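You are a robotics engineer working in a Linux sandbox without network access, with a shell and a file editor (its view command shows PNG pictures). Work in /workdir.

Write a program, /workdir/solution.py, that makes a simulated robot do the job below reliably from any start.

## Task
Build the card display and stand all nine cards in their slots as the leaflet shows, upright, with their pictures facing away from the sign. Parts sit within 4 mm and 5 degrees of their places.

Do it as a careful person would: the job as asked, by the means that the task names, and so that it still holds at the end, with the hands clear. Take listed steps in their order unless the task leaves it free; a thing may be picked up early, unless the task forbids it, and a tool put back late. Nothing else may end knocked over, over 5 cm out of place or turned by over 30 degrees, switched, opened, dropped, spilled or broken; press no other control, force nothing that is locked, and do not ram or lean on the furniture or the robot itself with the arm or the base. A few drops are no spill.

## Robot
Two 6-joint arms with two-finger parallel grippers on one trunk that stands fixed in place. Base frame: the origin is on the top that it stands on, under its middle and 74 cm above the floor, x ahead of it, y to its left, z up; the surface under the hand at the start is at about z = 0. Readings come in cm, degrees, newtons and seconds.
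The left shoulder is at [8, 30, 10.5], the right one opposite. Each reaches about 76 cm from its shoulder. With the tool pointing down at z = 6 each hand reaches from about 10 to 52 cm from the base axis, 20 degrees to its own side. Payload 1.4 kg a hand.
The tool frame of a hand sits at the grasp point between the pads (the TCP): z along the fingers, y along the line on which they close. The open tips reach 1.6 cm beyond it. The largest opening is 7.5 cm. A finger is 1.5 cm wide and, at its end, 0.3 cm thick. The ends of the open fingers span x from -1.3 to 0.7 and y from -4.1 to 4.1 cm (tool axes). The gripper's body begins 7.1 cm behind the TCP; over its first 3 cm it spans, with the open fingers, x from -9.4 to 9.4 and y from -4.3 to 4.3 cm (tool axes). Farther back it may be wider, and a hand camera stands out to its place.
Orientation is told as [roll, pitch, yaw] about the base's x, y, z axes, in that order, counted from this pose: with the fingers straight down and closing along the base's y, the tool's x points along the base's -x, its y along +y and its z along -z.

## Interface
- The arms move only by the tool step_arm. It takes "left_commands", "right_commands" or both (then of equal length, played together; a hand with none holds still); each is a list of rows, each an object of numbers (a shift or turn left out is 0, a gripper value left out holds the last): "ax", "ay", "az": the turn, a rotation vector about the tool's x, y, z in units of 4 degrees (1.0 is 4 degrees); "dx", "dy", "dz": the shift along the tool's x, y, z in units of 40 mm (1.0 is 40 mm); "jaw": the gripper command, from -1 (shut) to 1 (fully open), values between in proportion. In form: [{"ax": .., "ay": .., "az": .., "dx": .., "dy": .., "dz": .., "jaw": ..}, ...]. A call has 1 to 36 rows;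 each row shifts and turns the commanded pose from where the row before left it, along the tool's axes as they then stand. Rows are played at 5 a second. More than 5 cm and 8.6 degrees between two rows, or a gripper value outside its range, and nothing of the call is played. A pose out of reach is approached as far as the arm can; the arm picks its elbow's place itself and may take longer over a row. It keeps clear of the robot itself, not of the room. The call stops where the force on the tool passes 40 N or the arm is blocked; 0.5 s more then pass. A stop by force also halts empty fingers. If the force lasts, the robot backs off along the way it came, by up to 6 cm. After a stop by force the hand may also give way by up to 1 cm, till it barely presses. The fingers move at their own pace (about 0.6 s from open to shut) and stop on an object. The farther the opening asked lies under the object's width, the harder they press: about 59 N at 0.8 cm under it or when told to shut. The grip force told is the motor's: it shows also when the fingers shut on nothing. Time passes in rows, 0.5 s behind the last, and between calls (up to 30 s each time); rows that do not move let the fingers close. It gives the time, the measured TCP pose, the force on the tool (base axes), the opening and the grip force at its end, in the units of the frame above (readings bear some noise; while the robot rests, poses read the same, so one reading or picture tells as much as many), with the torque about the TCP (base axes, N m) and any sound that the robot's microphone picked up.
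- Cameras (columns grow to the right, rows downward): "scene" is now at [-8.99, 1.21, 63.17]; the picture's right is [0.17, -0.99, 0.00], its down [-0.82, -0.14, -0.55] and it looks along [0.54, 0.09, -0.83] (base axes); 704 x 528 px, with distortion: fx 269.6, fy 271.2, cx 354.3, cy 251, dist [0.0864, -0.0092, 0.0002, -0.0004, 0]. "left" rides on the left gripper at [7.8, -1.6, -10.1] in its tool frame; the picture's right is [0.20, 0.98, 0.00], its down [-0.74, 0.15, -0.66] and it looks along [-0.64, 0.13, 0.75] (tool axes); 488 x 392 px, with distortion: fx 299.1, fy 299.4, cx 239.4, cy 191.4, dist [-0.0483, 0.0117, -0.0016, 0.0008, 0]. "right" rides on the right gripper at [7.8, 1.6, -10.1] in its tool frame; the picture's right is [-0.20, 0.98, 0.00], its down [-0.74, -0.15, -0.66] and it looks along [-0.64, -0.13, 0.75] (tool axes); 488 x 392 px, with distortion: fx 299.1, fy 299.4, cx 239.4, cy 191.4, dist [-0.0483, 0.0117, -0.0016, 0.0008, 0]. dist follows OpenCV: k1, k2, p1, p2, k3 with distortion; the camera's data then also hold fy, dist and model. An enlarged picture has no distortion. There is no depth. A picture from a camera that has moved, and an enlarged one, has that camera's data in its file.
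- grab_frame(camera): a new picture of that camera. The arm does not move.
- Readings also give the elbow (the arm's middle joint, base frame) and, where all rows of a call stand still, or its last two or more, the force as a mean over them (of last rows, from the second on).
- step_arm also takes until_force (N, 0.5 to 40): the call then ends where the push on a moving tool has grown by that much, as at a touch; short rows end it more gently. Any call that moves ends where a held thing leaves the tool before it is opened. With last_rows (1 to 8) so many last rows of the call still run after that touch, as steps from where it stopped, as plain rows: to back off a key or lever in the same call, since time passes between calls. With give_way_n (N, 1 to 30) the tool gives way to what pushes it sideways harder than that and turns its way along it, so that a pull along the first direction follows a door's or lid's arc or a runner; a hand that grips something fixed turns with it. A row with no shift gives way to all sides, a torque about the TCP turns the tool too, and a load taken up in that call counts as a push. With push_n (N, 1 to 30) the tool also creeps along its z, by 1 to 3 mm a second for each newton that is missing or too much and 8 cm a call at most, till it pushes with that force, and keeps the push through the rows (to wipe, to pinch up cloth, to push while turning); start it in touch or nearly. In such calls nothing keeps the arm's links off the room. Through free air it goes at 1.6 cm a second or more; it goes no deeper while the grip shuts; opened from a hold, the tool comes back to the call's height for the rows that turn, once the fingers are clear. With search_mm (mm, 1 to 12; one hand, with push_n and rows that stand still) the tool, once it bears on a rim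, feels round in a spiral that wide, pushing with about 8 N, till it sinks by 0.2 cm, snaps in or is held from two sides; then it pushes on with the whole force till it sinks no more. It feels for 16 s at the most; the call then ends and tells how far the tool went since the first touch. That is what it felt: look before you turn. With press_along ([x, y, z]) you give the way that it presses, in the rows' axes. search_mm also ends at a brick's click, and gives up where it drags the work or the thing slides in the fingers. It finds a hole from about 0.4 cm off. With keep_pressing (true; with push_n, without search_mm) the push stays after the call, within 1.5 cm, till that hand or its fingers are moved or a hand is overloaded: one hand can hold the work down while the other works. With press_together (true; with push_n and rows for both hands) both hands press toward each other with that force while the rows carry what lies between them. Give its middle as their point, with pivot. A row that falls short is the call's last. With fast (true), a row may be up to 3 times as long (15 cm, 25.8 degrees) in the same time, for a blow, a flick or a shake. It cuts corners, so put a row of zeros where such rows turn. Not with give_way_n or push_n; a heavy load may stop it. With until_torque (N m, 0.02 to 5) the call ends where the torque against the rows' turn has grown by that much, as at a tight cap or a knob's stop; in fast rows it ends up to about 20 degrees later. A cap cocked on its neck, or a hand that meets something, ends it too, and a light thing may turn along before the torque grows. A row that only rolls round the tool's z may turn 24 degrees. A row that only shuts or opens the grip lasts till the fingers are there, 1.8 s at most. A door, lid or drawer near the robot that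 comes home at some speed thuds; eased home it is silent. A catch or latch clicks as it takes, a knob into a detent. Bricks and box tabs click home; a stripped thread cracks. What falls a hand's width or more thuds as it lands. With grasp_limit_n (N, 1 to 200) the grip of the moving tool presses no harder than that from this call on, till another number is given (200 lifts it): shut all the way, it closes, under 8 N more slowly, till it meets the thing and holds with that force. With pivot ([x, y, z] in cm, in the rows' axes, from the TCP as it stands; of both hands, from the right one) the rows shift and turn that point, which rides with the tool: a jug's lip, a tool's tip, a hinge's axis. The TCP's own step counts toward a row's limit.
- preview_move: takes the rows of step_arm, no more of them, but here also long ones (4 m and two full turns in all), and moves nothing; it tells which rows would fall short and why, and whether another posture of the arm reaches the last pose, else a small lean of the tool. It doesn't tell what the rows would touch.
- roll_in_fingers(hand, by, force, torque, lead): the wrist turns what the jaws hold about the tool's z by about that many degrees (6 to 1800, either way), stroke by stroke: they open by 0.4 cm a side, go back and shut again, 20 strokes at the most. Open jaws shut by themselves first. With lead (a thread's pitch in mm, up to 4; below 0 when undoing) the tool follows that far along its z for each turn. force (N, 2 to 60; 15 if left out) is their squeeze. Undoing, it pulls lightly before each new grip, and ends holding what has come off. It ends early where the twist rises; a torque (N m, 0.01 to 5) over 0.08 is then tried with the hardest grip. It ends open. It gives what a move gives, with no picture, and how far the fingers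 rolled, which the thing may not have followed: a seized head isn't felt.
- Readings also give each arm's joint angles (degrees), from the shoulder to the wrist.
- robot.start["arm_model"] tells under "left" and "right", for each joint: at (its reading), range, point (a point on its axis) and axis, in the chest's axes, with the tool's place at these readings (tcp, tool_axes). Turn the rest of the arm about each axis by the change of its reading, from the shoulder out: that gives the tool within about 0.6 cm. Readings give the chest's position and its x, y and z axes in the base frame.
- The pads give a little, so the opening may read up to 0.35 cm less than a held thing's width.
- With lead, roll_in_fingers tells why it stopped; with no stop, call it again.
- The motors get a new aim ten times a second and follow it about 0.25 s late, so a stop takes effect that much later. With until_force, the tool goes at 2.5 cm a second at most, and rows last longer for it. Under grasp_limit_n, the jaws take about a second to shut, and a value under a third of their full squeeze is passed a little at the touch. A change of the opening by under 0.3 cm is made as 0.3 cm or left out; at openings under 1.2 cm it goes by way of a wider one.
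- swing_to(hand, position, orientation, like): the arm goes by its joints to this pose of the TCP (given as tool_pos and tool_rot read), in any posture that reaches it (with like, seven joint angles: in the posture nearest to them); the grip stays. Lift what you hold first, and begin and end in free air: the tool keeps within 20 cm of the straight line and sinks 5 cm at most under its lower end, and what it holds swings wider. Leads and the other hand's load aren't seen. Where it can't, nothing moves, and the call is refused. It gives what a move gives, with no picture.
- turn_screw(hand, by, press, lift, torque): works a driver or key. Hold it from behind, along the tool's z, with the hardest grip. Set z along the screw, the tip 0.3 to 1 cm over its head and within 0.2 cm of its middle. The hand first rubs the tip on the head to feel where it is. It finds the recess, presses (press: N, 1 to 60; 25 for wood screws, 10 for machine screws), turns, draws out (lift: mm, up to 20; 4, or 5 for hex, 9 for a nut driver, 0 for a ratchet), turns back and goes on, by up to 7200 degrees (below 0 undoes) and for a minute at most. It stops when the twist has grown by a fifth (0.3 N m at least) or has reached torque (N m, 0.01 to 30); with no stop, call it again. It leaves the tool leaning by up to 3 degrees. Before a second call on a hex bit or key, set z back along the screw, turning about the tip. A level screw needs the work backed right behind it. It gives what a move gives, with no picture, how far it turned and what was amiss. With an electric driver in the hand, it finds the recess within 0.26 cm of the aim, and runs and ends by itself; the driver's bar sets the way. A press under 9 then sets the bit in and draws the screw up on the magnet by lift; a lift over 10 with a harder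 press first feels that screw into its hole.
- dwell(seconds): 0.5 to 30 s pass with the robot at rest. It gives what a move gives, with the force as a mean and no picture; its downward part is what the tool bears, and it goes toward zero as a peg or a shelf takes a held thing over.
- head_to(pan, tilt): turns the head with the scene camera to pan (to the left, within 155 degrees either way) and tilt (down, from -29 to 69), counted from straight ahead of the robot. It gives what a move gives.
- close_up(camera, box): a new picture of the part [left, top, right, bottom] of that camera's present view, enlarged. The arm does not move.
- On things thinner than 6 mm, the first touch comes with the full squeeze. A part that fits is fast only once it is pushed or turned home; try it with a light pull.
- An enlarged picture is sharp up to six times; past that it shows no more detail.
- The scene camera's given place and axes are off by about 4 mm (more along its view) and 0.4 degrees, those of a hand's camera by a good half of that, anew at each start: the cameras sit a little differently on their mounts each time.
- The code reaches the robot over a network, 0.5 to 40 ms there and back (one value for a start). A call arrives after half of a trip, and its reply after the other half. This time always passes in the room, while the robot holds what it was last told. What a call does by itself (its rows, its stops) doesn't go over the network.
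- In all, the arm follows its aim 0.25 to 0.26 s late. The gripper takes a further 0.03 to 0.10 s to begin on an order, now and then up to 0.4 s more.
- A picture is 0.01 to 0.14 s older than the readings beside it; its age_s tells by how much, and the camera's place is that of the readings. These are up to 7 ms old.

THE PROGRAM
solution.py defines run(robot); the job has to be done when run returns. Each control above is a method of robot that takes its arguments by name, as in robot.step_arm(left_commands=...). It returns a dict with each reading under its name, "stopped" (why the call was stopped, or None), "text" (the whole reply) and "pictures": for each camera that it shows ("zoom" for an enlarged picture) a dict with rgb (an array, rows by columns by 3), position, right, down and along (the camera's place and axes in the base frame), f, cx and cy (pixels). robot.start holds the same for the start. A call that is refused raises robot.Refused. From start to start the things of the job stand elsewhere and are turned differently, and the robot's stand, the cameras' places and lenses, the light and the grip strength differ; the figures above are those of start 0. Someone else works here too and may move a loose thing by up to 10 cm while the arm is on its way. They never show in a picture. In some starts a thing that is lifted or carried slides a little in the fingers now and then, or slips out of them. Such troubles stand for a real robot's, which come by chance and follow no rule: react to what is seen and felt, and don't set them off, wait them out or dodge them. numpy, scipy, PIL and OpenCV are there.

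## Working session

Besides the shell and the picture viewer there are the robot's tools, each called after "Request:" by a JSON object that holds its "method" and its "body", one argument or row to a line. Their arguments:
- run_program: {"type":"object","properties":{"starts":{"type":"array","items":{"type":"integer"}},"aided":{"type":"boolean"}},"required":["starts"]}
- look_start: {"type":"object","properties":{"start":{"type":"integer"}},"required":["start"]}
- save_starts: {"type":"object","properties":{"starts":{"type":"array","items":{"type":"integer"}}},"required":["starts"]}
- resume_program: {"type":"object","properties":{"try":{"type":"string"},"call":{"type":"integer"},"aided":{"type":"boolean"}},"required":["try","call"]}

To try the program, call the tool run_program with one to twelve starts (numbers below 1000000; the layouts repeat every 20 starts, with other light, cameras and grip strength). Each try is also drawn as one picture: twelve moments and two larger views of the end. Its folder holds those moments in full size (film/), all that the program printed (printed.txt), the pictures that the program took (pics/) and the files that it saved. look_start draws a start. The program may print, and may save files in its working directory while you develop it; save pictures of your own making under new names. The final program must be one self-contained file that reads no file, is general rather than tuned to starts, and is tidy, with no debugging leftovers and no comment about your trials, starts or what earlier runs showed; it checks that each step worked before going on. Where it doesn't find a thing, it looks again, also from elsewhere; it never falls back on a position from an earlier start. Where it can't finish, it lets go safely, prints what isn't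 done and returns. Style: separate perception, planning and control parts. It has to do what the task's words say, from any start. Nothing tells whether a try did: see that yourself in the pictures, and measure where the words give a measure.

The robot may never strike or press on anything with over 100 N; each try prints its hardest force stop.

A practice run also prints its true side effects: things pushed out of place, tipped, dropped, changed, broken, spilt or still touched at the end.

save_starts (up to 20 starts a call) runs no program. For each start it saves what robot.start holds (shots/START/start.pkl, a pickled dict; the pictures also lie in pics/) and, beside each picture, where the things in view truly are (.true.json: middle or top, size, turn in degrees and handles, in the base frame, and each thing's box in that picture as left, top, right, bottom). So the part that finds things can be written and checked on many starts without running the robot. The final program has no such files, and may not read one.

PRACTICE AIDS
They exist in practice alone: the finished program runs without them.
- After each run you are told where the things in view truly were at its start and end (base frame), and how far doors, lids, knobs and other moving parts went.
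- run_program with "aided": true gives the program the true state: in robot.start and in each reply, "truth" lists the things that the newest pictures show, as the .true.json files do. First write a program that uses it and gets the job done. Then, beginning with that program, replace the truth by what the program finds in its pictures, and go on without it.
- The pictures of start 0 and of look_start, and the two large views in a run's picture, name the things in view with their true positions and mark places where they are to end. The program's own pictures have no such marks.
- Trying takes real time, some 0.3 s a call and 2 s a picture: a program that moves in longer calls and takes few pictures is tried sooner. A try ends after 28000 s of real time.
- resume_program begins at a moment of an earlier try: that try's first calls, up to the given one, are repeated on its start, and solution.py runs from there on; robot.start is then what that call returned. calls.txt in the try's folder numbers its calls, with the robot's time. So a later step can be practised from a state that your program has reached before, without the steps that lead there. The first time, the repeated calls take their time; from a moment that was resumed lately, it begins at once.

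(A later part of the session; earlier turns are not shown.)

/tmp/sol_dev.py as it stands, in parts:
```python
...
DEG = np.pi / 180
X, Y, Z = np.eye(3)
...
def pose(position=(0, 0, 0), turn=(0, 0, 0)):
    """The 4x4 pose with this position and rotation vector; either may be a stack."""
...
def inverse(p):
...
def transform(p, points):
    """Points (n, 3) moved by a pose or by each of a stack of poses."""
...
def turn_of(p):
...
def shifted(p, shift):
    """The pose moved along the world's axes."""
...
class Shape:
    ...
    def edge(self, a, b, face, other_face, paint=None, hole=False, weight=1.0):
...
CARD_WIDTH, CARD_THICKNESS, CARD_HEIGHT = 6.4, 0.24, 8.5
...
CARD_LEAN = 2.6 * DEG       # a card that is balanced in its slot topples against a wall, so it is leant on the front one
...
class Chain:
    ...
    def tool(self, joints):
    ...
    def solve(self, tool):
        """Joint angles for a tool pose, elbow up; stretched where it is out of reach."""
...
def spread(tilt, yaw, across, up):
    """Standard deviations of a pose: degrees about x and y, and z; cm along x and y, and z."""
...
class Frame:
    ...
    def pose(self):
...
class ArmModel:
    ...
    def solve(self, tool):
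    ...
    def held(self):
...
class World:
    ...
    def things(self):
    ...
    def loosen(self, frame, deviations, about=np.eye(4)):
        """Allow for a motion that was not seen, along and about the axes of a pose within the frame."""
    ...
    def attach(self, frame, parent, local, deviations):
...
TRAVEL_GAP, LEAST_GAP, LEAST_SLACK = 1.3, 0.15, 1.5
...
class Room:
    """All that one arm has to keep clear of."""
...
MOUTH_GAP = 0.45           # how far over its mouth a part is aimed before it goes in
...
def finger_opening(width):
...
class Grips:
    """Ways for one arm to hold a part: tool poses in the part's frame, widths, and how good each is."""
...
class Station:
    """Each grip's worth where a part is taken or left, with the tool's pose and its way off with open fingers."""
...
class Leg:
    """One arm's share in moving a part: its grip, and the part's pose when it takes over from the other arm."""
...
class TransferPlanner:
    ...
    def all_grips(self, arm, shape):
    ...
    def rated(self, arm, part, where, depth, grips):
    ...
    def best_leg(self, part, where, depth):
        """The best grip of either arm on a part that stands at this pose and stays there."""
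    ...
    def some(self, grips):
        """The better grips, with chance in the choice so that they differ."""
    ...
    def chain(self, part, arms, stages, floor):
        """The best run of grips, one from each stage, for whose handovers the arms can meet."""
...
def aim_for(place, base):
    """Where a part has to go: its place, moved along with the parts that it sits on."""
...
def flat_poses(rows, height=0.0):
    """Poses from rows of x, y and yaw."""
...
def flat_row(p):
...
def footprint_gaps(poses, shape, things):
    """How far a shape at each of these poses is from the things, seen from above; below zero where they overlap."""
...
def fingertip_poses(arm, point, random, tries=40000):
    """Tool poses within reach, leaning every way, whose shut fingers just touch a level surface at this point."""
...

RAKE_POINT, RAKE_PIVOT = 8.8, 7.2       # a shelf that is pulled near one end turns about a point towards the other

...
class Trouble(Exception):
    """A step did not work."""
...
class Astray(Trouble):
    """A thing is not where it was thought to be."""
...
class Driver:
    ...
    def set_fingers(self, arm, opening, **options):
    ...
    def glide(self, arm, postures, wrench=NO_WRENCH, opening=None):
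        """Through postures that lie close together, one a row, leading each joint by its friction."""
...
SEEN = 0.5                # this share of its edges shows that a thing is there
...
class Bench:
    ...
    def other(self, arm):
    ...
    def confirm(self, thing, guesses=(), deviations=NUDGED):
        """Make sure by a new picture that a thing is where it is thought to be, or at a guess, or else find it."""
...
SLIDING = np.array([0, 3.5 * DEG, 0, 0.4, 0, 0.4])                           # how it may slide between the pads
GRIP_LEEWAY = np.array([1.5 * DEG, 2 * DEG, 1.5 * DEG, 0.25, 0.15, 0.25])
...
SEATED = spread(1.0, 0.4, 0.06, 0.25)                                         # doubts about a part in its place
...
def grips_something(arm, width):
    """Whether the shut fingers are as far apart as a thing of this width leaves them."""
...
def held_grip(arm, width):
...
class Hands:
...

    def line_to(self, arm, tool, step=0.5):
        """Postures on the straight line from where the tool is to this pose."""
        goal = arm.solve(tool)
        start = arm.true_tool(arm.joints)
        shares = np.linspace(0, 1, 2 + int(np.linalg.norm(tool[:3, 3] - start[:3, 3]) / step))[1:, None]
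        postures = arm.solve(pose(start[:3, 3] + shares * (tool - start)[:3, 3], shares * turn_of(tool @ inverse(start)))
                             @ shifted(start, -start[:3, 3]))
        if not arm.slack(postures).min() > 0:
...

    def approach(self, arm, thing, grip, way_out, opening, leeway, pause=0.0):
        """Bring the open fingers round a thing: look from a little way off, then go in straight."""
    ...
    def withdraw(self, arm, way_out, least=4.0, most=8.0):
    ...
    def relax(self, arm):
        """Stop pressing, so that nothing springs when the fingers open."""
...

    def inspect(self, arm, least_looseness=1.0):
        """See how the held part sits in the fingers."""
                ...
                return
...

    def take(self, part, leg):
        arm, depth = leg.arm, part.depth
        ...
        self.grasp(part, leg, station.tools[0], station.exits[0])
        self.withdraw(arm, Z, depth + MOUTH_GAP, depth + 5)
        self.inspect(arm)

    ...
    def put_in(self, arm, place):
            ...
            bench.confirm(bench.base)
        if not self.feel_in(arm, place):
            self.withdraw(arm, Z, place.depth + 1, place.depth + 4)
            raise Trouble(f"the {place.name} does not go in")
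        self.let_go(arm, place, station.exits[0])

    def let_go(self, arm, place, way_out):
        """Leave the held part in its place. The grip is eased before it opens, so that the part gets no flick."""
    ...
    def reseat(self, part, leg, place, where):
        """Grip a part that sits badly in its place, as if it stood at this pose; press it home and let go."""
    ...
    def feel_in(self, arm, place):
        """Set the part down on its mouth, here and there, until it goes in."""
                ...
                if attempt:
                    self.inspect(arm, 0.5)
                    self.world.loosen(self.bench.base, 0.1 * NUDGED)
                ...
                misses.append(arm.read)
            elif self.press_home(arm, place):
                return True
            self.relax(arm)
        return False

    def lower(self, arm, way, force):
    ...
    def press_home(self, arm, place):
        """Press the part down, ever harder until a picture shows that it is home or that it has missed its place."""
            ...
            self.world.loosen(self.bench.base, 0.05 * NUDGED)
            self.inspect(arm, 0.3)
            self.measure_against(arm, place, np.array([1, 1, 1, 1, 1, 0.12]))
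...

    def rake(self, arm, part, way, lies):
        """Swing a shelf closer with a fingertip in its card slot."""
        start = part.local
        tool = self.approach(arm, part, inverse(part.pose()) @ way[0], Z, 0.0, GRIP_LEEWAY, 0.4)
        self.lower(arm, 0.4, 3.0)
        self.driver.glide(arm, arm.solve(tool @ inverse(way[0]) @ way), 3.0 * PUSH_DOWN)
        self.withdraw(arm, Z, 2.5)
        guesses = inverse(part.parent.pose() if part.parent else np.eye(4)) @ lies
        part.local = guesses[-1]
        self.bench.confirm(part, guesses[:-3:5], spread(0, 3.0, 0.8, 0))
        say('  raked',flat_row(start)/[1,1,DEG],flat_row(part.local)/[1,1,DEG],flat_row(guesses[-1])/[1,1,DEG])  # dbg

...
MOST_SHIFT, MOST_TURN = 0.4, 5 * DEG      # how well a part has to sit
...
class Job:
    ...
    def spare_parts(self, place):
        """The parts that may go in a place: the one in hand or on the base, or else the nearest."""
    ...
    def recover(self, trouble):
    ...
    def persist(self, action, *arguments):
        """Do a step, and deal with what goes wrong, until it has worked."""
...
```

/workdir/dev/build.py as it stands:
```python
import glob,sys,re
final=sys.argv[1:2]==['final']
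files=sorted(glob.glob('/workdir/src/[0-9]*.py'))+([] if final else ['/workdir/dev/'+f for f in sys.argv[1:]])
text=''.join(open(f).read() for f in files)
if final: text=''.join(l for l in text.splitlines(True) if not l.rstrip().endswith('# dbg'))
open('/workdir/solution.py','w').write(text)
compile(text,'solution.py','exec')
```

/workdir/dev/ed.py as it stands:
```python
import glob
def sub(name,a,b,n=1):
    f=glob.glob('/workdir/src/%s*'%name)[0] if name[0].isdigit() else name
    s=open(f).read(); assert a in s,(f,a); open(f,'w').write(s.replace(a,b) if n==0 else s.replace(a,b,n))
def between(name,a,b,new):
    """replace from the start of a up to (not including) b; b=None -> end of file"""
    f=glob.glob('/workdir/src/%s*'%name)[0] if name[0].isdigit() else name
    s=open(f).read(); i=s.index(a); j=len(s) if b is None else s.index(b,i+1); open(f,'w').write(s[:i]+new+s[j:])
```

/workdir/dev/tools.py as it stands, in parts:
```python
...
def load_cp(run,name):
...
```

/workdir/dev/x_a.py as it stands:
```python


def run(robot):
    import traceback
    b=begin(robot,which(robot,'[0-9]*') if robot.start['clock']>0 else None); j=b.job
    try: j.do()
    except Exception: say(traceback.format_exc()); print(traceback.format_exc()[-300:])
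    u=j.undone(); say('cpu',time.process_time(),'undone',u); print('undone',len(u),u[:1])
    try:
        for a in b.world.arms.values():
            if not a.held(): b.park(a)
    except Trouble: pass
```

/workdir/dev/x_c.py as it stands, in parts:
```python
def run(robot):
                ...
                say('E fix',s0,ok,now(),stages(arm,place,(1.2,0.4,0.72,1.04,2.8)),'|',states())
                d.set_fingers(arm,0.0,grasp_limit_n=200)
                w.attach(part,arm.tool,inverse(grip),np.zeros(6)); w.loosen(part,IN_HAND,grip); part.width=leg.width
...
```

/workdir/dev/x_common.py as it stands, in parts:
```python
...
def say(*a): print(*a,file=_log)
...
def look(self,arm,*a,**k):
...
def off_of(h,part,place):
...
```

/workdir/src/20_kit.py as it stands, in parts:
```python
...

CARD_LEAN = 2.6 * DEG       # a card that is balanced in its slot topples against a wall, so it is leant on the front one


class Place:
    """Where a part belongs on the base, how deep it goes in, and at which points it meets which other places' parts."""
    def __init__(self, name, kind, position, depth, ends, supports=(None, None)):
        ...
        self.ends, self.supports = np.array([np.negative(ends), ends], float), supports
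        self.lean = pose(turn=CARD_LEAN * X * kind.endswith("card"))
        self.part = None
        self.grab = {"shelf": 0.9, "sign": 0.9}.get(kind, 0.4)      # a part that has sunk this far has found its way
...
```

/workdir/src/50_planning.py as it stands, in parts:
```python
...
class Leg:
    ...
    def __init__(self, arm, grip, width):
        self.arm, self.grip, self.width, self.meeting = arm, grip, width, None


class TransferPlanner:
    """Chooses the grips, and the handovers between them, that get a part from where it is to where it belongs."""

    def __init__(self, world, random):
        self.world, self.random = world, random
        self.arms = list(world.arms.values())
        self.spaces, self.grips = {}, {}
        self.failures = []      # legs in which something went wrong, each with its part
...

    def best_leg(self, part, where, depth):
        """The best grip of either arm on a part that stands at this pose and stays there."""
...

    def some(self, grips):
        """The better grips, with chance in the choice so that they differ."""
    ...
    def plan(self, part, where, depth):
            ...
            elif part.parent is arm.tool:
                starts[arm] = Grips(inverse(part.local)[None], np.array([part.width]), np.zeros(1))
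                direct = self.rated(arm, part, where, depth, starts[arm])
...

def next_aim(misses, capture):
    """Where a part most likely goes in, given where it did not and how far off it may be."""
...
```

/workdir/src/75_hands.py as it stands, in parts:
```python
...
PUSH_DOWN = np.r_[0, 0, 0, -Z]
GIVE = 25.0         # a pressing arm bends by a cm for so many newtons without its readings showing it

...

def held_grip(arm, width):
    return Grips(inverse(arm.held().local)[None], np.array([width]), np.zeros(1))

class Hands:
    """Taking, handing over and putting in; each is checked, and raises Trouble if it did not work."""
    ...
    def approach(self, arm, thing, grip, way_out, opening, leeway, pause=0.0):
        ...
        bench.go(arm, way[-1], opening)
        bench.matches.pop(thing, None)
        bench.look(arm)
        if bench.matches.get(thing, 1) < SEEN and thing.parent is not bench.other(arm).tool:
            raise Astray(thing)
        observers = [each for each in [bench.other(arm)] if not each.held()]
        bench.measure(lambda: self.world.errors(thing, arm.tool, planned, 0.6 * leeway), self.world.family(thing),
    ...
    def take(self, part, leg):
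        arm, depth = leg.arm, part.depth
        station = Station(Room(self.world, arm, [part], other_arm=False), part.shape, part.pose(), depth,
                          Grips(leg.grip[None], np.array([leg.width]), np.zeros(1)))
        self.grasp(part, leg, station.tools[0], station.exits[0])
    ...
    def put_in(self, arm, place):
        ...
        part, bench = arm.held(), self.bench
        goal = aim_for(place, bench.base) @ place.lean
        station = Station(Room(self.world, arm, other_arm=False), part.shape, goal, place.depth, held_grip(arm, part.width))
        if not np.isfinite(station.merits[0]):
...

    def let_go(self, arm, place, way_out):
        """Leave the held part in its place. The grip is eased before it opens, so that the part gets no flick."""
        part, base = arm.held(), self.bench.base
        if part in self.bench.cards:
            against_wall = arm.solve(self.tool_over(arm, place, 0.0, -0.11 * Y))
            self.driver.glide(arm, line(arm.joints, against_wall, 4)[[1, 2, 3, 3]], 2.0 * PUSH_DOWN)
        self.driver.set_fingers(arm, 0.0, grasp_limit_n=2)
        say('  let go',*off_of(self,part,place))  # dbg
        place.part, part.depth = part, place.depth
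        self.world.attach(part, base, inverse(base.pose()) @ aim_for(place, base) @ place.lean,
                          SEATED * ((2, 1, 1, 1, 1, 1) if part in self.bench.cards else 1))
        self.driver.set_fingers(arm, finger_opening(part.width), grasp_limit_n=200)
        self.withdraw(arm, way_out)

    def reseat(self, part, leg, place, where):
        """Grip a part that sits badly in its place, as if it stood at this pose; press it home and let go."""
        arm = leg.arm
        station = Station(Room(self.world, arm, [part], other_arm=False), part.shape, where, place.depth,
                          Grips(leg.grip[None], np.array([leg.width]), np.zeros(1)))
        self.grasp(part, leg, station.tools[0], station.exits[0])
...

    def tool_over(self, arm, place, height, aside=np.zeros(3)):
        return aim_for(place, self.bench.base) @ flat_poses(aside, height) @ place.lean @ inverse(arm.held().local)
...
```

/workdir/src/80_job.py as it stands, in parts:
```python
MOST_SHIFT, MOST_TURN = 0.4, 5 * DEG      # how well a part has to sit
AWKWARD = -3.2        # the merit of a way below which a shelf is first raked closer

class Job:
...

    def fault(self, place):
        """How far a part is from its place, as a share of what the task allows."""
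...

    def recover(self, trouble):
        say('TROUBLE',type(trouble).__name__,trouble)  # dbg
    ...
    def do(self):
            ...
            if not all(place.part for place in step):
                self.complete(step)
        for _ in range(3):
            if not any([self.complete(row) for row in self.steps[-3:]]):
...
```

```bash
cd /workdir; for r in runs/037* runs/041*; do echo $r; grep -h -e '^rake ' -e '  raked' $r/log.txt | sed 's/  */ /g; s/\[ /[/g; s/\(\.[0-9]\)[0-9]*/\1/g' | cut -c1-130; done
```

```text
runs/037_start1
runs/037_start11
rake 834 gap 1.0 slack 15.0 swing 20 [0.4 0.5 -0.7]
 raked [-0. -0. -0.] [-0.2 -1.8 -17.1] [-0.4 -2.3 -19.0]
rake 542 gap 1.0 slack 15.0 swing 31 [0.6 0.2 -0.7]
rake 515 gap 1.0 slack 14.0 swing 31 [0.5 0.2 -0.8 ]
 raked [-0.1 6.7 -0.0] [-0.3 4.0 -17.9] [-1.1 3.1 -30.0]
runs/037_start12
rake 554 gap 0.8 slack 13.8 swing 20 [0.6 0.4 -0.6]
 raked [0.0 -0. 0.0] [-0.1 -0.0 -0.0] [-0.3 -2.3 -18.9]
rake 563 gap 1.0 slack 15.0 swing 20 [0.6 0.4 -0.6]
 raked [-0.1 -0.0 -0.0] [-0.0 -0.7 -5.5] [-0.4 -2.3 -19.0]
rake 710 gap 1.0 slack 15.0 swing 15 [0.6 0.5 -0.5]
 raked [-0.0 -0.7 -5.5] [-0.2 -1.7 -18.6] [-0.4 -2.4 -19.5]
rake 170 gap 0.5 slack 15.0 swing 31 [0.6 -0.1 -0.7]
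 raked [-0.0 6.5 0.0] [0.1 6.0 -2.8] [-0.9 2.9 -29.9]
rake 204 gap 0.5 slack 15.0 swing 31 [0.7 0.0 -0.6]
 raked [0.1 6.0 -2.8] [-0.0 5.5 -4.3 ] [-1.0 2.5 -32.8]
rake 259 gap 0.5 slack 15.0 swing 31 [0.7 0.2 -0.6]
 raked [-0.0 5.5 -4.3 ] [-0.1 5.0 -4.4] [-1.3 2.0 -34.3 ]
rake 288 gap 0.6 slack 15.0 swing 31 [0.7 0.2 -0.6]
 raked [-0.1 5.0 -4.4] [0.0 4.9 -4.4] [-1.3 1.5 -34.4]
rake 262 gap 0.5 slack 15.0 swing 31 [0.6 0.1 -0.7]
 raked [0.0 4.9 -4.4] [-0.2 3.7 -7.4] [-1.2 1.4 -34.4]
rake 390 gap 0.7 slack 15.0 swing 28 [0.7 0.4 -0.5]
 raked [-0.2 3.7 -7.4] [-1.0 1.8 -25.3] [-1.4 0.5 -34.4]
runs/037_start14
rake 720 gap 0.7 slack 13.1 swing 31 [0.5 0.5 -0.6 ]
 raked [0.0 6.5 0.0] [-0.9 3.2 -23.6] [-0.9 2.9 -29.9]
runs/037_start15
rake 704 gap 1.0 slack 15.0 swing 20 [0.4 0.4 -0.7]
rake 688 gap 0.8 slack 15.0 swing 20 [0.4 0.4 -0.7]
 raked [0.0 0.0 -0.0] [-0.4 -1.7 -15.3 ] [-0.2 -2.7 -18.9]
rake 449 gap 0.8 slack 13.3 swing 31 [0.6 0.1 -0.7]
 raked [0.0 6.6 -0.0] [0.1 5.1 -7.0] [-0.9 3. -30.0]
rake 473 gap 0.7 slack 15.0 swing 31 [0.6 0.3 -0.7]
 raked [0.1 5.1 -7.0] [0.0 4.6 -8.5] [-1.2 1.7 -37.0]
rake 523 gap 0.9 slack 15.0 swing 31 [0.5 0.3 -0.7]
 raked [0.0 4.6 -8.5] [-0.2 3.8 -9.4 ] [-1.4 1.2 -38.5]
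runs/037_start17
rake 437 gap 0.8 slack 10.2 swing 31 [0.5 0.2 -0.7]
 raked [0.0 6.5 0.0] [-0.0 4.7 -8.7] [-0.9 2.9 -30.0]
runs/037_start18
rake 892 gap 0.7 slack 14.4 swing 20 [0.4 0.5 -0.6]
 raked [0.0 -0.0 0. ] [-0.2 -1.7 -17.3] [-0.3 -2.3 -19. ]
rake 568 gap 0.9 slack 13.3 swing 31 [0.6 0.2 -0.7]
rake 582 gap 0.8 slack 14.5 swing 31 [0.6 0.3 -0.7]
runs/037_start2
runs/041_start19
rake 610 gap 0.9 slack 15.0 swing 20 [0.6 0.5 -0.5]
 raked [68.7 -32.8 -134.9 ] [67.6 -31.2 -152.9] [67.4 -30.9 -153.9 ]
rake 240 gap 0.6 slack 15.0 swing 31 [0.6 -0.1 -0.7]
runs/041_start21
rake 704 gap 0.9 slack 15.0 swing 21 [0.4 0.5 -0.7]
 raked [70.0 -30.1 -137.2] [69.1 -28.5 -153.7] [68.6 -28.0 -157.2]
rake 449 gap 0.8 slack 15.0 swing 31 [0.6 0.3 -0.6]
 raked [74.6 -34.9 -137.1] [74.6 -34.8 -136.7] [72.9 -31.6 -167.1]
rake 477 gap 1.0 slack 15.0 swing 31 [0.6 0.2 -0.6]
 raked [74.6 -34.8 -136.7] [74.7 -34.8 -137.1] [72.9 -31.5 -166.7]
rake 457 gap 0.8 slack 15.0 swing 31 [0.6 0.3 -0.6]
 raked [74.7 -34.8 -137.1] [74.4 -34.5 -137.6] [72.9 -31.5 -167.1]
rake 463 gap 1.0 slack 15.0 swing 31 [0.6 0.3 -0.6]
 raked [74.4 -34.5 -137.6] [74.3 -34.3 -138.0] [72.7 -31.2 -167.6]
rake 492 gap 0.9 slack 15.0 swing 31 [0.6 0.3 -0.6]
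 raked [74.3 -34.3 -138.0] [73.9 -33.9 -138.6] [72.6 -31. -168.0]
rake 521 gap 1.0 slack 15.0 swing 31 [0.6 0.3 -0.6]
 raked [73.9 -33.9 -138.6] [73.7 -33.4 -139.6] [72.3 -30.5 -168.6]
rake 572 gap 1.0 slack 11.7 swing 31 [0.6 0.4 -0.6]
 raked [73.7 -33.4 -139.6] [73.4 -33.3 -141.2] [72.1 -30.0 -169.6]
rake 599 gap 0.9 slack 15.0 swing 31 [0.6 0.4 -0.6]
 raked [73.4 -33.3 -141.2] [72.8 -32.4 -148.1] [71.9 -29.9 -171.2]
runs/041_start22
rake 593 gap 0.4 slack 15.0 swing 21 [0.5 0.1 -0.8]
 raked [69.7 -30.9 -139.5] [68.9 -30.0 -147.1] [68.4 -28.7 -159.5]
rake 192 gap 0.3 slack 15.0 swing 31 [0.7 -0.2 -0.6]
 raked [74.0 -35.8 -139.5] [73.7 -35.3 -140.5] [72.4 -32.4 -169.5]
rake 326 gap 0.3 slack 15.0 swing 31 [0.7 -0.0 -0.7]
 raked [73.7 -35.3 -140.5] [73.2 -35.1 -142.8] [72.1 -31.9 -170.5]
rake 379 gap 0.4 slack 15.0 swing 31 [0.7 -0.0 -0.7 ]
 raked [73.2 -35.1 -142.8] [73.0 -34.4 -143.6] [71.8 -31.6 -172.8]
rake 409 gap 0.3 slack 15.0 swing 31 [0.6 0.0 -0.7]
 raked [73.0 -34.4 -143.6] [72.5 -33.9 -145.0] [71.6 -30.9 -173.6]
rake 399 gap 0.4 slack 15.0 swing 31 [0.7 0.1 -0.6]
 raked [72.5 -33.9 -145.0] [72.3 -33.3 -145.8] [71.3 -30.4 -175.0]
rake 469 gap 0.4 slack 15.0 swing 31 [0.6 0.1 -0.7]
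 raked [72.3 -33.3 -145.8] [71.3 -32.2 -152.9] [71.1 -29.8 -175.8]
runs/041_start31
rake 861 gap 0.9 slack 14.3 swing 20 [0.4 0.5 -0.6]
 raked [69.6 -30.7 -131.6] [69.1 -28.6 -150.2] [68.1 -28.9 -150.6]
rake 483 gap 0.9 slack 15.0 swing 31 [0.6 0.3 -0.6]
 raked [75.6 -34.4 -131.0] [75.5 -34.4 -131.2 ] [73.5 -31.3 -161.0]
rake 524 gap 0.8 slack 14.4 swing 31 [0.6 0.3 -0.6]
 raked [75.5 -34.4 -131.2 ] [75.2 -33.9 -132.1 ] [73.4 -31.3 -161.2 ]
rake 495 gap 0.6 slack 12.6 swing 31 [0.6 0.3 -0.6]
 raked [75.2 -33.9 -132.1 ] [75.1 -34.0 -132.3] [73.2 -30.8 -162.1 ]
rake 485 gap 0.9 slack 15.0 swing 31 [0.6 0.3 -0.6]
 raked [75.1 -34.0 -132.3] [74.6 -33.7 -133.4] [73.1 -30.8 -162.3]
rake 608 gap 0.8 slack 9.1 swing 31 [0.5 0.3 -0.7]
 raked [74.6 -33.7 -133.4] [74.1 -32.8 -136.7] [72.7 -30.5 -163.4]
rake 585 gap 1.0 slack 15.0 swing 31 [0.5 0.3 -0.7]
 raked [74.1 -32.8 -136.7] [73.7 -32.2 -138.4] [72.3 -29.5 -166.7]
runs/041_start34
rake 933 gap 1.0 slack 11.2 swing 20 [0.4 0.5 -0.6]
 raked [69.8 -30.3 -134.6] [68.6 -29.0 -152.3] [68.4 -28.4 -153.6]
rake 719 gap 1.0 slack 8.6 swing 31 [0.5 0.4 -0.7 ]
 raked [74.4 -35.0 -134.7] [74.2 -34.4 -135.7] [72.6 -31.8 -164.7]
rake 803 gap 0.8 slack 10.6 swing 31 [0.5 0.5 -0.5]
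 raked [74.2 -34.4 -135.7] [72.7 -32.3 -155.5] [72.3 -31.1 -165.7]
runs/041_start35
rake 734 gap 1.0 slack 10.2 swing 20 [0.4 0.4 -0.7]
 raked [69.9 -33.5 -136.9] [69.8 -33.3 -137.9] [68.6 -31.5 -155.9]
rake 703 gap 0.7 slack 15.0 swing 19 [0.5 0.4 -0.7 ]
 raked [69.8 -33.3 -137.9] [69.4 -32.7 -139.3] [68.6 -31.4 -155.9]
rake 831 gap 1.0 slack 10.8 swing 16 [0.4 0.4 -0.8 ]
rake 816 gap 0.9 slack 14.6 swing 16 [0.4 0.4 -0.7]
 raked [69.4 -32.8 -139.3] [69.0 -32.3 -147.0] [68.3 -31.2 -154.3]
rake 429 gap 0.8 slack 9.0 swing 31 [0.6 0.1 -0.7]
 raked [74.4 -38.2 -137.0] [73.7 -37.2 -139.0] [72.6 -34.9 -167.0]
rake 474 gap 0.8 slack 15.0 swing 31 [0.6 0.2 -0.7]
 raked [73.7 -37.2 -139.0] [73.1 -36.7 -141.6] [72.0 -33.9 -169.0]
rake 521 gap 1.0 slack 15.0 swing 31 [0.6 0.2 -0.7]
 raked [73.1 -36.7 -141.6] [72.5 -35.4 -143.8 ] [71.6 -33.2 -171.6]
runs/041_start37
rake 538 gap 1.0 slack 11.0 swing 31 [0.5 0.1 -0.8]
 raked [73.0 -37.0 -135.0] [71.7 -35.6 -149.4] [71.2 -33.7 -165.0]
runs/041_start38
rake 912 gap 1.0 slack 13.0 swing 20 [0.4 0.5 -0.6]
 raked [69.8 -33.8 -134.6] [68.9 -32.7 -153.8] [68.5 -31.9 -153.6]
```

```bash
cd /workdir; python3 - <<'E'
import glob,re,numpy as np,collections
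np.set_printoptions(precision=2,suppress=True,linewidth=200)
D=collections.defaultdict(list)
for f in sorted(glob.glob('runs/0[34][17]_*/log.txt')):
    seen={}
    for l in open(f):
        m=re.match(r'  sits (.*?) (\d\.\d\d) \[(.*?)\] \[(.*?)\]',l)
        if m and 'card' not in m[1] and m[1] not in seen:
            seen[m[1]]=1; D[m[1].split()[-1]].append(np.r_[np.array(m[3].split(),float),np.array(m[4].split(),float)])
for k,v in D.items():
    v=np.array(v); print(k,len(v),v.mean(0),v.std(0),np.sort(np.linalg.norm(v[:,:3],axis=1))[-4:])
E
grep -c '> mend' runs/041*/log.txt; grep -h TROUBLE runs/041*/log.txt | sed 's/[a-z]* card/X card/; s/[0-9.]\+/N/g' | cut -c1-110| sort | uniq -c | sort -rn
```

```text
side 16 [-0.02 -0.01 -0.09  0.26 -0.02  0.01] [0.02 0.02 0.04 0.09 0.11 0.14] [0.12 0.14 0.15 0.16]
shelf 21 [ 0.01 -0.02 -0.11 -0.24  0.02 -0.03] [0.03 0.03 0.05 0.26 0.17 0.24] [0.15 0.18 0.19 0.27]
post 12 [ 0.01 -0.05  0.02  0.24  0.08  0.  ] [0.05 0.02 0.08 0.12 0.25 0.  ] [0.11 0.12 0.16 0.22]
sign 5 [ 0.03 -0.09 -0.16 -0.09  0.12 -0.08] [0.02 0.03 0.04 0.16 0.09 0.18] [0.17 0.18 0.2  0.24]
runs/041_start19/log.txt:0
runs/041_start21/log.txt:41
runs/041_start22/log.txt:19
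runs/041_start31/log.txt:17
runs/041_start34/log.txt:22
runs/041_start35/log.txt:0
runs/041_start37/log.txt:6
runs/041_start38/log.txt:0
     42 TROUBLE Astray the X card is not where it should be
      6 TROUBLE Astray the shelf is not where it should be
      4 TROUBLE Trouble there is no way to bring the back shelf
      4 TROUBLE Trouble the sign does not go in
      1 TROUBLE Trouble the shelf is not to be found
      1 TROUBLE Stopped the right arm was stopped: stopped in row N (right hand): the held thing left the tool; the co
      1 TROUBLE Astray the sign is not where it should be
      1 TROUBLE Astray the post is not where it should be
```

```bash
cd /workdir; python3 - <<'E'
import glob,re,numpy as np,collections
np.set_printoptions(precision=2,suppress=True,linewidth=200)
for f in sorted(glob.glob('runs/03[37]_*/log.txt')+glob.glob('runs/041_*/log.txt')):
    n=0; k=0; out=[]; last=''
    for l in open(f):
        if l.startswith('> take'): n+=1
        if l.startswith('  closed'): k=0
        if l.startswith(('   sink','  lined')): k=-99
        m=re.match(r'  in hand (.*?) (\S+) \[(.*?)\] \[(.*?)\]',l)
        if m:
            k+=1; s=np.array(m[3].split(),float); t=np.array(m[4].split(),float)
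            if k>1 and (np.linalg.norm(s)>0.25 or np.abs(t).max()>2.0) and 'post' not in m[1]: out.append('%d:%s(%.1f,%.0f)'%(n,m[1].split()[0],np.linalg.norm(s),np.abs(t).max()))
            if k==1 and (np.linalg.norm(s)>0.6 or np.abs(t).max()>3.5) and 'post' not in m[1]: out.append('%d*%s(%.1f,%.0f)'%(n,m[1].split()[0],np.linalg.norm(s),np.abs(t).max()))
        if 'left the tool' in l: out.append('%d:OUT'%n)
    print(f[5:16],n,' '.join(out))
E
```

```text
033_start1/ 13 8:sign(0.3,0)
033_start2/ 13 2:side(0.0,2) 5:shelf(0.0,3) 8:sign(0.7,4)
033_start3/ 4 3:shelf(0.1,4)
033_start4/ 6 1:side(0.4,1)
037_start1/ 5 1:side(0.7,0)
037_start11 18 12*yellow(0.6,3) 12:yellow(0.4,0) 13*blue(0.7,3) 13:blue(0.6,1)
037_start12 21 2:side(0.3,2) 9:sign(1.1,0) 9:sign(0.5,0) 15:green(0.3,1)
037_start14 15 2:side(0.3,6) 10*blue(0.6,3)
037_start15 15 
037_start17 11 10:sign(0.2,3)
037_start18 4 1:side(0.3,0)
037_start2/ 5 
041_start19 5 2:side(0.2,3)
041_start21 33 2:side(0.1,3) 8:sign(0.3,2) 11:blue(1.5,3) 11:yellow(0.5,1) 11:yellow(0.5,0) 12:yellow(0.5,2) 17:purple(0.4,3) 17:pink(1.0,1)
041_start22 24 11:yellow(1.0,1) 11:blue(0.4,0) 14:purple(0.6,2)
041_start31 17 12:blue(0.3,0) 16:pink(0.6,0) 16:purple(0.6,0)
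041_start34 24 12:yellow(0.8,1) 15:purple(0.6,1)
041_start35 9 
041_start37 11 8:sign(0.5,3) 8*sign(0.8,3) 11:blue(0.9,3)
041_start38 4 4:OUT
```

```bash
cd /workdir; cp -r src src_043; cd dev; cat > /tmp/e1.py <<'E'
import sys; sys.path.insert(0,'/workdir/dev')
from ed import *
# --- cards: upright
between('20','CARD_LEAN = ','class Place:','')
sub('20','''        self.lean = pose(turn=CARD_LEAN * X * kind.endswith("card"))\n''','')
sub('75',' @ place.lean','',0); sub('80',' @ place.lean','',0)
between('75','    def let_go(self','    def reseat(self','''    def let_go(self, arm, place, way_out):
        """Leave the held part in its place. The grip is eased and opens by stages, so that the part gets no flick."""
        part, base = arm.held(), self.bench.base
        self.driver.set_fingers(arm, 0.0, grasp_limit_n=SOFT_GRIP)
        say('  let go',*off_of(self,part,place))  # dbg
        place.part, part.depth = part, place.depth
        self.world.attach(part, base, inverse(base.pose()) @ aim_for(place, base), SEATED)
        for opening in (part.width + 0.2, part.width + 0.5, finger_opening(part.width)):
            self.driver.set_fingers(arm, opening)
        self.withdraw(arm, way_out)

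''')
sub('75','''    def tool_over(self''','''    def straighten(self, card, leg, place):
        """Push the top of a leaning card with one finger, slowly, until the card stands upright on its own edge."""
        arm, driver, seat = leg.arm, self.driver, aim_for(place, self.bench.base)
        start, _ = push_stroke(card, seat)
        way_out = Station(Room(self.world, arm, [card], other_arm=False), card.shape, start, 0.01, leg.grips()).exits[0]
        self.approach(arm, card, inverse(card.pose()) @ start @ leg.grip, way_out, finger_opening(leg.width), GRIP_LEEWAY)
        driver.set_fingers(arm, PUSH_OPENING, grasp_limit_n=SOFT_GRIP)
        seat, way = aim_for(place, self.bench.base), -np.sign((inverse(seat) @ start)[1, 3]) * Y
        goal = PAST_UPRIGHT + (arm.opening - CARD_THICKNESS) / 2
        aim = goal - 0.3
        driver.glide(arm, self.line_to(arm, seat @ pose(aim * way) @ leg.grip, 0.15))
        for _ in range(8):
            left = goal - (inverse(seat) @ arm.tool.pose())[:3, 3] @ way
            say('   push',way[1],'left %.2f aim %.2f z %.2f'%(left,aim-goal,(inverse(seat)@arm.tool.pose()@inverse(leg.grip))[2,3]),arm.opening)  # dbg
            if left < 0:
                break
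            aim += np.clip(left + 0.04, 0.08, 0.15)
            driver.glide(arm, arm.solve(seat @ pose(aim * way) @ leg.grip)[None])
        self.world.attach(card, self.bench.base, inverse(self.bench.base.pose()) @ seat, SEATED)
        driver.set_fingers(arm, PUSH_OPENING + 0.6)
        driver.glide(arm, self.line_to(arm, seat @ pose(0.15 * way) @ leg.grip, 0.15))
        driver.set_fingers(arm, finger_opening(leg.width))
        self.withdraw(arm, way_out)

    def tool_over(self''')
sub('75','GIVE = 25.0 ','''SOFT_GRIP, FULL_GRIP = 2, 200
PUSH_OPENING, PAST_UPRIGHT = 1.0, 0.12      # a card that is pushed this far past its slot's middle stays up
GIVE = 25.0 ''')
sub('75','grasp_limit_n=200','grasp_limit_n=FULL_GRIP')
sub('75','''Grips(leg.grip[None], np.array([leg.width]), np.zeros(1))''','leg.grips()',0)
sub('75','''part.shape, part.pose(), depth,
                          leg.grips())''','part.shape, part.pose(), depth, leg.grips())')
sub('75','''part.shape, where, place.depth,
                          leg.grips())''','part.shape, where, place.depth, leg.grips())')
between('75','def held_grip','class Hands','')
sub('75','held_grip(arm, part.width)','Leg.of(arm).grips()')
sub('50','''        self.arm, self.grip, self.width, self.meeting = arm, grip, width, None
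''','''        self.arm, self.grip, self.width, self.meeting = arm, grip, width, None

    @classmethod
    def of(cls, arm):
        """The leg on which an arm now is."""
        return cls(arm, inverse(arm.held().local), arm.held().width)

    def grips(self):
        return Grips(self.grip[None], np.array([self.width]), np.zeros(1))
''')
sub('50','Grips(inverse(part.local)[None], np.array([part.width]), np.zeros(1))','Leg.of(arm).grips()')
between('50','    def best_leg(self','    def some(self','''    def best_leg(self, part, wheres, depth, preference=lambda grips: 0.0):
        """The best grip of either arm on a part that stays in its place, and has room at each of these poses."""
        options = []
        for arm in self.arms:
            grips = self.all_grips(arm, part.shape)
            grips = Grips(grips.poses, grips.widths, grips.merits + preference(grips.poses))
            for where in wheres:
                grips = self.rated(arm, part, where, depth, grips[np.isfinite(grips.merits)])
            options += [(merit, Leg(arm, *grip)) for merit, *grip in zip(grips.merits, grips.poses, grips.widths)]
        merit, leg = max(options, key=lambda option: option[0], default=(-np.inf, None))
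        return leg if np.isfinite(merit) else None

''')
sub('50','''def next_aim(''','''def push_stroke(card, seat):
    """Between which two poses beside its seat a hand works that pushes a leaning card upright."""
    top = transform(inverse(seat) @ card.pose(), CARD_HEIGHT * Z[None])[0, 1]
    return seat @ pose(0.7 * top * Y), seat @ pose(-0.2 * np.sign(top) * Y)


def top_middle(grips):
    """A card is best pushed at the middle of its top."""
    return np.where(grips[:, 2, 3] > 7, 0.4 * (grips[:, 2, 3] - CARD_HEIGHT) - 0.25 * np.abs(grips[:, 0, 3]), -np.inf)


def next_aim(''')
between('80','    def fault(self','    def recover(self','''    def offset(self, place):
        """How a part's middle stands to where it belongs. No part sits too low; it only looks so."""
        middle = pose(place.part.shape.middle)
        off = inverse(self.bench.base.pose() @ place.local @ middle) @ place.part.pose() @ middle
        off[2, 3] = max(off[2, 3] + LOOKS_LOWER, 0.0)
        return off

    def fault(self, place):
        """How far a part is from its place, as a share of what the task allows."""
        off = self.offset(place)
        say('  sits',place.name,'%.2f'%self.bench.matches.get(place.part,0),off[:3,3],turn_of(off)/DEG)  # dbg
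        return max(np.linalg.norm(off[:3, 3]) / MOST_SHIFT, np.arccos(min(off[2, 2], 1)) / MOST_TURN)

    def only_leans(self, place):
        """Whether a card is well down in its slot, and would be right if it stood upright."""
        off = self.offset(place)
        return (place.part in self.bench.cards and np.hypot(off[0, 3], off[2, 3]) < 0.7 * MOST_SHIFT
                and abs(off[0, 2]) < 0.6 * MOST_TURN and abs(off[1, 3]) < 0.9)

    def mend(self, place):
        """Push a card upright, or seat a part anew. If that does not work, the place is open again."""
        part, seat, leg = place.part, aim_for(place, self.bench.base), None
        try:
            if self.only_leans(place):
                leg = self.planner.best_leg(part, push_stroke(part, seat), 0.01, top_middle)
                say('straighten',place.name,leg and (leg.arm.hand,leg.grip[:3,3],leg.grip[:3,2]))  # dbg
                if leg:
                    self.hands.straighten(part, leg, place)
                    return
            off = inverse(seat) @ part.pose()
            where = seat @ pose(off[:3, 3], turn_of(off) * (0.55, 1, 1))
            leg = self.planner.best_leg(part, [where], place.depth) if self.fault(place) < 3 else None
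            say('reseat',place.name,leg and (leg.arm.hand,leg.grip[:3,3],leg.grip[:3,2]))  # dbg
            place.part = None
            if leg:
                self.hands.reseat(part, leg, place, where)
        except Trouble as trouble:
            self.planner.failures.append((part, leg))
            self.recover(trouble)

    def complete(self, step, may_lean=False):
        """Fill a step's places until a fresh look shows that its parts sit well. Tells whether any had to be mended."""
        for attempt in range(6):
            for place in sorted(step, key=lambda place: -place.local[0, 3]):
                if not place.part:
                    self.persist(self.fill, place)
            self.persist(self.bench.examine, [place.part for place in step])
            faulty = [place for place in step
                      if self.fault(place) > 0.78 + 0.04 * attempt and not (may_lean and self.only_leans(place))]
            if not faulty or attempt == 5:
                return attempt > 0
            for place in faulty:
                self.mend(place)

''')
sub('80','''                self.complete(step)
        for _ in range(3):''','''                self.complete(step, may_lean=True)
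        for _ in range(4):''')
sub('80','AWKWARD = ','''LOOKS_LOWER = 0.1     # a seated part is measured this much too low
AWKWARD = ''')
# approach: a seated part is watched through the base
sub('75','''        bench.matches.pop(thing, None)
        bench.look(arm)
        if bench.matches.get(thing, 1) < SEEN and thing.parent is not bench.other(arm).tool:
            raise Astray(thing)
''','''        watched = bench.base if thing.parent is bench.base else thing
        bench.matches.pop(watched, None)
        bench.look(arm)
        if bench.matches.get(watched, 1) < SEEN and thing.parent is not bench.other(arm).tool:
            raise Astray(watched)
''')
E
python3 /tmp/e1.py; python3 build.py x_common.py x_a.py; grep -n "lean" ../src/7*.py ../src/80*.py | head -20
```

```text
../src/75_hands.py:169:        """Push the top of a leaning card with one finger, slowly, until the card stands upright on its own edge."""
../src/80_job.py:89:    def only_leans(self, place):
../src/80_job.py:99:            if self.only_leans(place):
../src/80_job.py:116:    def complete(self, step, may_lean=False):
../src/80_job.py:124:                      if self.fault(place) > 0.78 + 0.04 * attempt and not (may_lean and self.only_leans(place))]
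../src/80_job.py:157:                self.complete(step, may_lean=True)
```

```bash
cd /workdir/dev; cat > /tmp/e2.py <<'E'
import sys; sys.path.insert(0,'/workdir/dev')
from ed import *
sub('80','push_stroke(part, seat), 0.01,','push_stroke(part, seat), place.depth,')
sub('75','''        start, _ = push_stroke(card, seat)
        way_out = Station(Room(self.world, arm, [card], other_arm=False), card.shape, start, 0.01, leg.grips()).exits[0]
        self.approach(arm, card, inverse(card.pose()) @ start @ leg.grip, way_out, finger_opening(leg.width), GRIP_LEEWAY)
''','''        start, end = push_stroke(card, seat)
        way_in, way_out = (self.station(card, leg, where, place.depth).exits[0] for where in (start, end))
        self.approach(arm, card, inverse(card.pose()) @ start @ leg.grip, way_in, finger_opening(leg.width), GRIP_LEEWAY)
''')
sub('75','''    def line_to(self''','''    def station(self, part, leg, where, depth):
        return Station(Room(self.world, leg.arm, [part], other_arm=False), part.shape, where, depth, leg.grips())

    def line_to(self''')
sub('75','Station(Room(self.world, arm, [part], other_arm=False), part.shape, part.pose(), depth, leg.grips())','self.station(part, leg, part.pose(), depth)')
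sub('75','Station(Room(self.world, arm, [part], other_arm=False), part.shape, where, place.depth, leg.grips())','self.station(part, leg, where, place.depth)')
sub('75','Station(Room(self.world, arm, other_arm=False), part.shape, goal, place.depth, Leg.of(arm).grips())','self.station(part, Leg.of(arm), goal, place.depth)')
between('75','    def inspect(self','    def take(self','''    def sees_held(self, arm, least_looseness):
        """Look how the held part sits in the fingers. Tells whether it was seen there."""
        part, bench = arm.held(), self.bench
        if not grips_something(arm, part.width):
            raise Astray(part)
        for looseness in (least_looseness, 2.5 * least_looseness):
            self.world.loosen(part, looseness * SLIDING, inverse(part.local))
            bench.matches.pop(part, None)
            before = part.local  # dbg
            bench.look(arm)
            say('  in hand',part.name,bench.matches.get(part),(part.local@inverse(before))[:3,3],turn_of(part.local@inverse(before))/DEG)  # dbg
            if bench.matches.get(part, 1) > SEEN:
                return True
        return False

    def inspect(self, arm):
        if not self.sees_held(arm, 1.0):
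            raise Astray(arm.held())

''')
sub('75','self.inspect(arm, 0.5)','self.sees_held(arm, 0.5)')
sub('75','self.inspect(arm, 0.3)','self.sees_held(arm, 0.3)')
sub('75','''        if not self.feel_in(arm, place):
            self.withdraw(arm, Z, place.depth + 1, place.depth + 4)
            raise Trouble(f"the {place.name} does not go in")
''','''        try:
            self.feel_in(arm, place)
        except Trouble:
            self.withdraw(arm, Z, place.depth + 1, place.depth + 4)
            raise
''')
sub('75','''            elif self.press_home(arm, place):
                return True
            self.relax(arm)
        return False
''','''            elif self.press_home(arm, place):
                return
            self.relax(arm)
        raise Trouble(f"the {place.name} does not go in")
''')
sub('75','self.withdraw(arm, Z, depth + MOUTH_GAP, depth + 5)','self.withdraw(arm, Z, depth + MOUTH_GAP, 8.0)')
# --- rake from behind
between('55','RAKE_POINT, RAKE_PIVOT',None,'''RAKE_POINT, RAKE_PIVOT = 11.0, 6.0       # a shelf that is pulled near one end turns about a point towards the other


def rake_stroke(world, arm, part, random):
    """Tool poses in which the shut fingers, set down behind a shelf, swing its near end closer; and the shelf's poses."""
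    now = part.pose()
    middle = flat_poses(flat_row(now @ pose(part.shape.middle)), transform(now, part.shape.skin)[:, 2].min())
    end, face = np.sign(transform(inverse(middle), arm.chain.foot[None])[0, :2])
    behind = np.abs(transform(inverse(middle) @ now, part.shape.skin)[:, 1]).max() + 0.9
    pivot, tip = transform(middle, np.array([(-end * RAKE_PIVOT, 0, 0), (end * RAKE_POINT, -face * behind, 0.65)]))
    swings, towards = pose(pivot, np.outer(np.arange(0, 31, 1.0) * DEG * end * face, Z)) @ pose(-pivot), face * middle[:3, 1]
    loose = [thing for thing in world.things() if thing.shape.weight and thing is not part]
    free = footprint_gaps(shifted(swings @ middle, 1.4 * towards), part.shape, loose) > 1.6
    swings = swings[:int(np.cumprod(free).sum())]
    if len(swings) < 7:
        return None, None
    shifts = np.vstack([np.zeros(3), transform(swings, tip[None])[:, 0] - tip + 0.6 * towards])
    tools, room = fingertip_poses(arm, tip, random), Room(world, arm, [part], other_arm=False)
    slack, gaps = np.full(len(tools), 15.0), np.minimum(Room(world, arm, other_arm=False).gaps(arm.solve(tools), 0.0), 0.6)
    for shift in np.vstack([shifts[::6], shifts[-1], shifts[[0, -1]] + 3 * Z]):
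        postures = arm.solve(shifted(tools, shift))
        slack = np.minimum(slack, arm.slack(postures))
        fine = (slack > 2) & (gaps > LEAST_GAP)
        gaps[fine] = np.minimum(gaps[fine], room.gaps(postures[fine], 0.0))
    fine = (slack > 2) & (gaps > LEAST_GAP)
    if not fine.any():
        return None, None
    merits = 2 * np.minimum(tools[fine, :3, 2] @ towards, 0) - tools[fine, 2, 2] - 0.3 / gaps[fine] - 3 / slack[fine]
    say('rake',fine.sum(),'gap %.2f slack %.1f'%tuple(v[fine][merits.argmax()] for v in (gaps,slack)),'swing',len(swings),tools[fine][merits.argmax()][:3,2]@middle[:3,:3])  # dbg
    return shifted(tools[fine][merits.argmax()], shifts), swings @ now
''')
between('75','    def rake(self','        guesses = inverse(part.parent','''    def rake(self, arm, part, way, lies):
        """Swing a shelf closer with the fingertips behind it, and see where it has gone."""
        start = part.local  # dbg
        tool = self.approach(arm, part, inverse(part.pose()) @ way[0], Z, 0.0, GRIP_LEEWAY)
        way = tool @ inverse(way[0]) @ way
        self.driver.glide(arm, arm.solve(np.concatenate([way, way[-3:-2]])))
        self.withdraw(arm, Z, 3.0)
''')
sub('75','''        guesses = inverse(part.parent.pose() if part.parent else np.eye(4)) @ lies
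        part.local = guesses[-1]
        self.bench.confirm(part, guesses[:-3:5], spread(0, 3.0, 0.8, 0))
''','''        part.local = lies[-1]
        self.bench.confirm(part, lies[:-3:5], spread(0, 3.0, 0.8, 0))
''')
sub('75','flat_row(guesses[-1])','flat_row(lies[-1])')
E
python3 /tmp/e2.py; python3 build.py x_common.py x_a.py; cat > t23.py <<'E'
from tools import *
import re
for r in sorted(glob.glob('/workdir/runs/041_*')):
    run=os.path.basename(r); cps=sorted((int(re.search(r'(\d+)\.pkl',f)[1]),os.path.basename(f)[3:-4]) for f in glob.glob(r+'/cp_fill*.pkl'))
    for k in (2,3):
        if len(cps)<=k: continue
        b=load_cp(run,cps[k][1]); place=b.job.places[k+1]; part=b.job.spare_parts(place)[0]
        print(run,cps[k][1],end=' '); w,l=rake_stroke(b.world,b.right,part,b.random)
        if w is None: print('none')
E
python3 t23.py
```

```text
041_start19 fill286 rake 1 gap 0.16 slack 6.9 swing 22 [-0.06  0.57 -0.82]
041_start19 fill329 none
041_start21 fill243 rake 55 gap 0.29 slack 15.0 swing 22 [-0.71  0.29 -0.63]
041_start21 fill284 none
041_start22 fill245 rake 3 gap 0.15 slack 13.5 swing 22 [-0.37  0.44 -0.82]
041_start22 fill293 none
041_start31 fill231 rake 57 gap 0.24 slack 10.0 swing 22 [-0.71  0.16 -0.68]
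041_start31 fill273 none
041_start34 fill268 rake 101 gap 0.43 slack 9.0 swing 22 [-0.67  0.24 -0.71]
041_start34 fill309 none
041_start35 fill226 rake 28 gap 0.22 slack 12.4 swing 22 [-0.5   0.41 -0.76]
041_start35 fill291 none
041_start37 fill239 rake 94 gap 0.45 slack 10.8 swing 22 [-0.67  0.23 -0.71]
041_start37 fill271 none
041_start38 fill283 rake 55 gap 0.29 slack 9.2 swing 22 [-0.58  0.34 -0.74]
```

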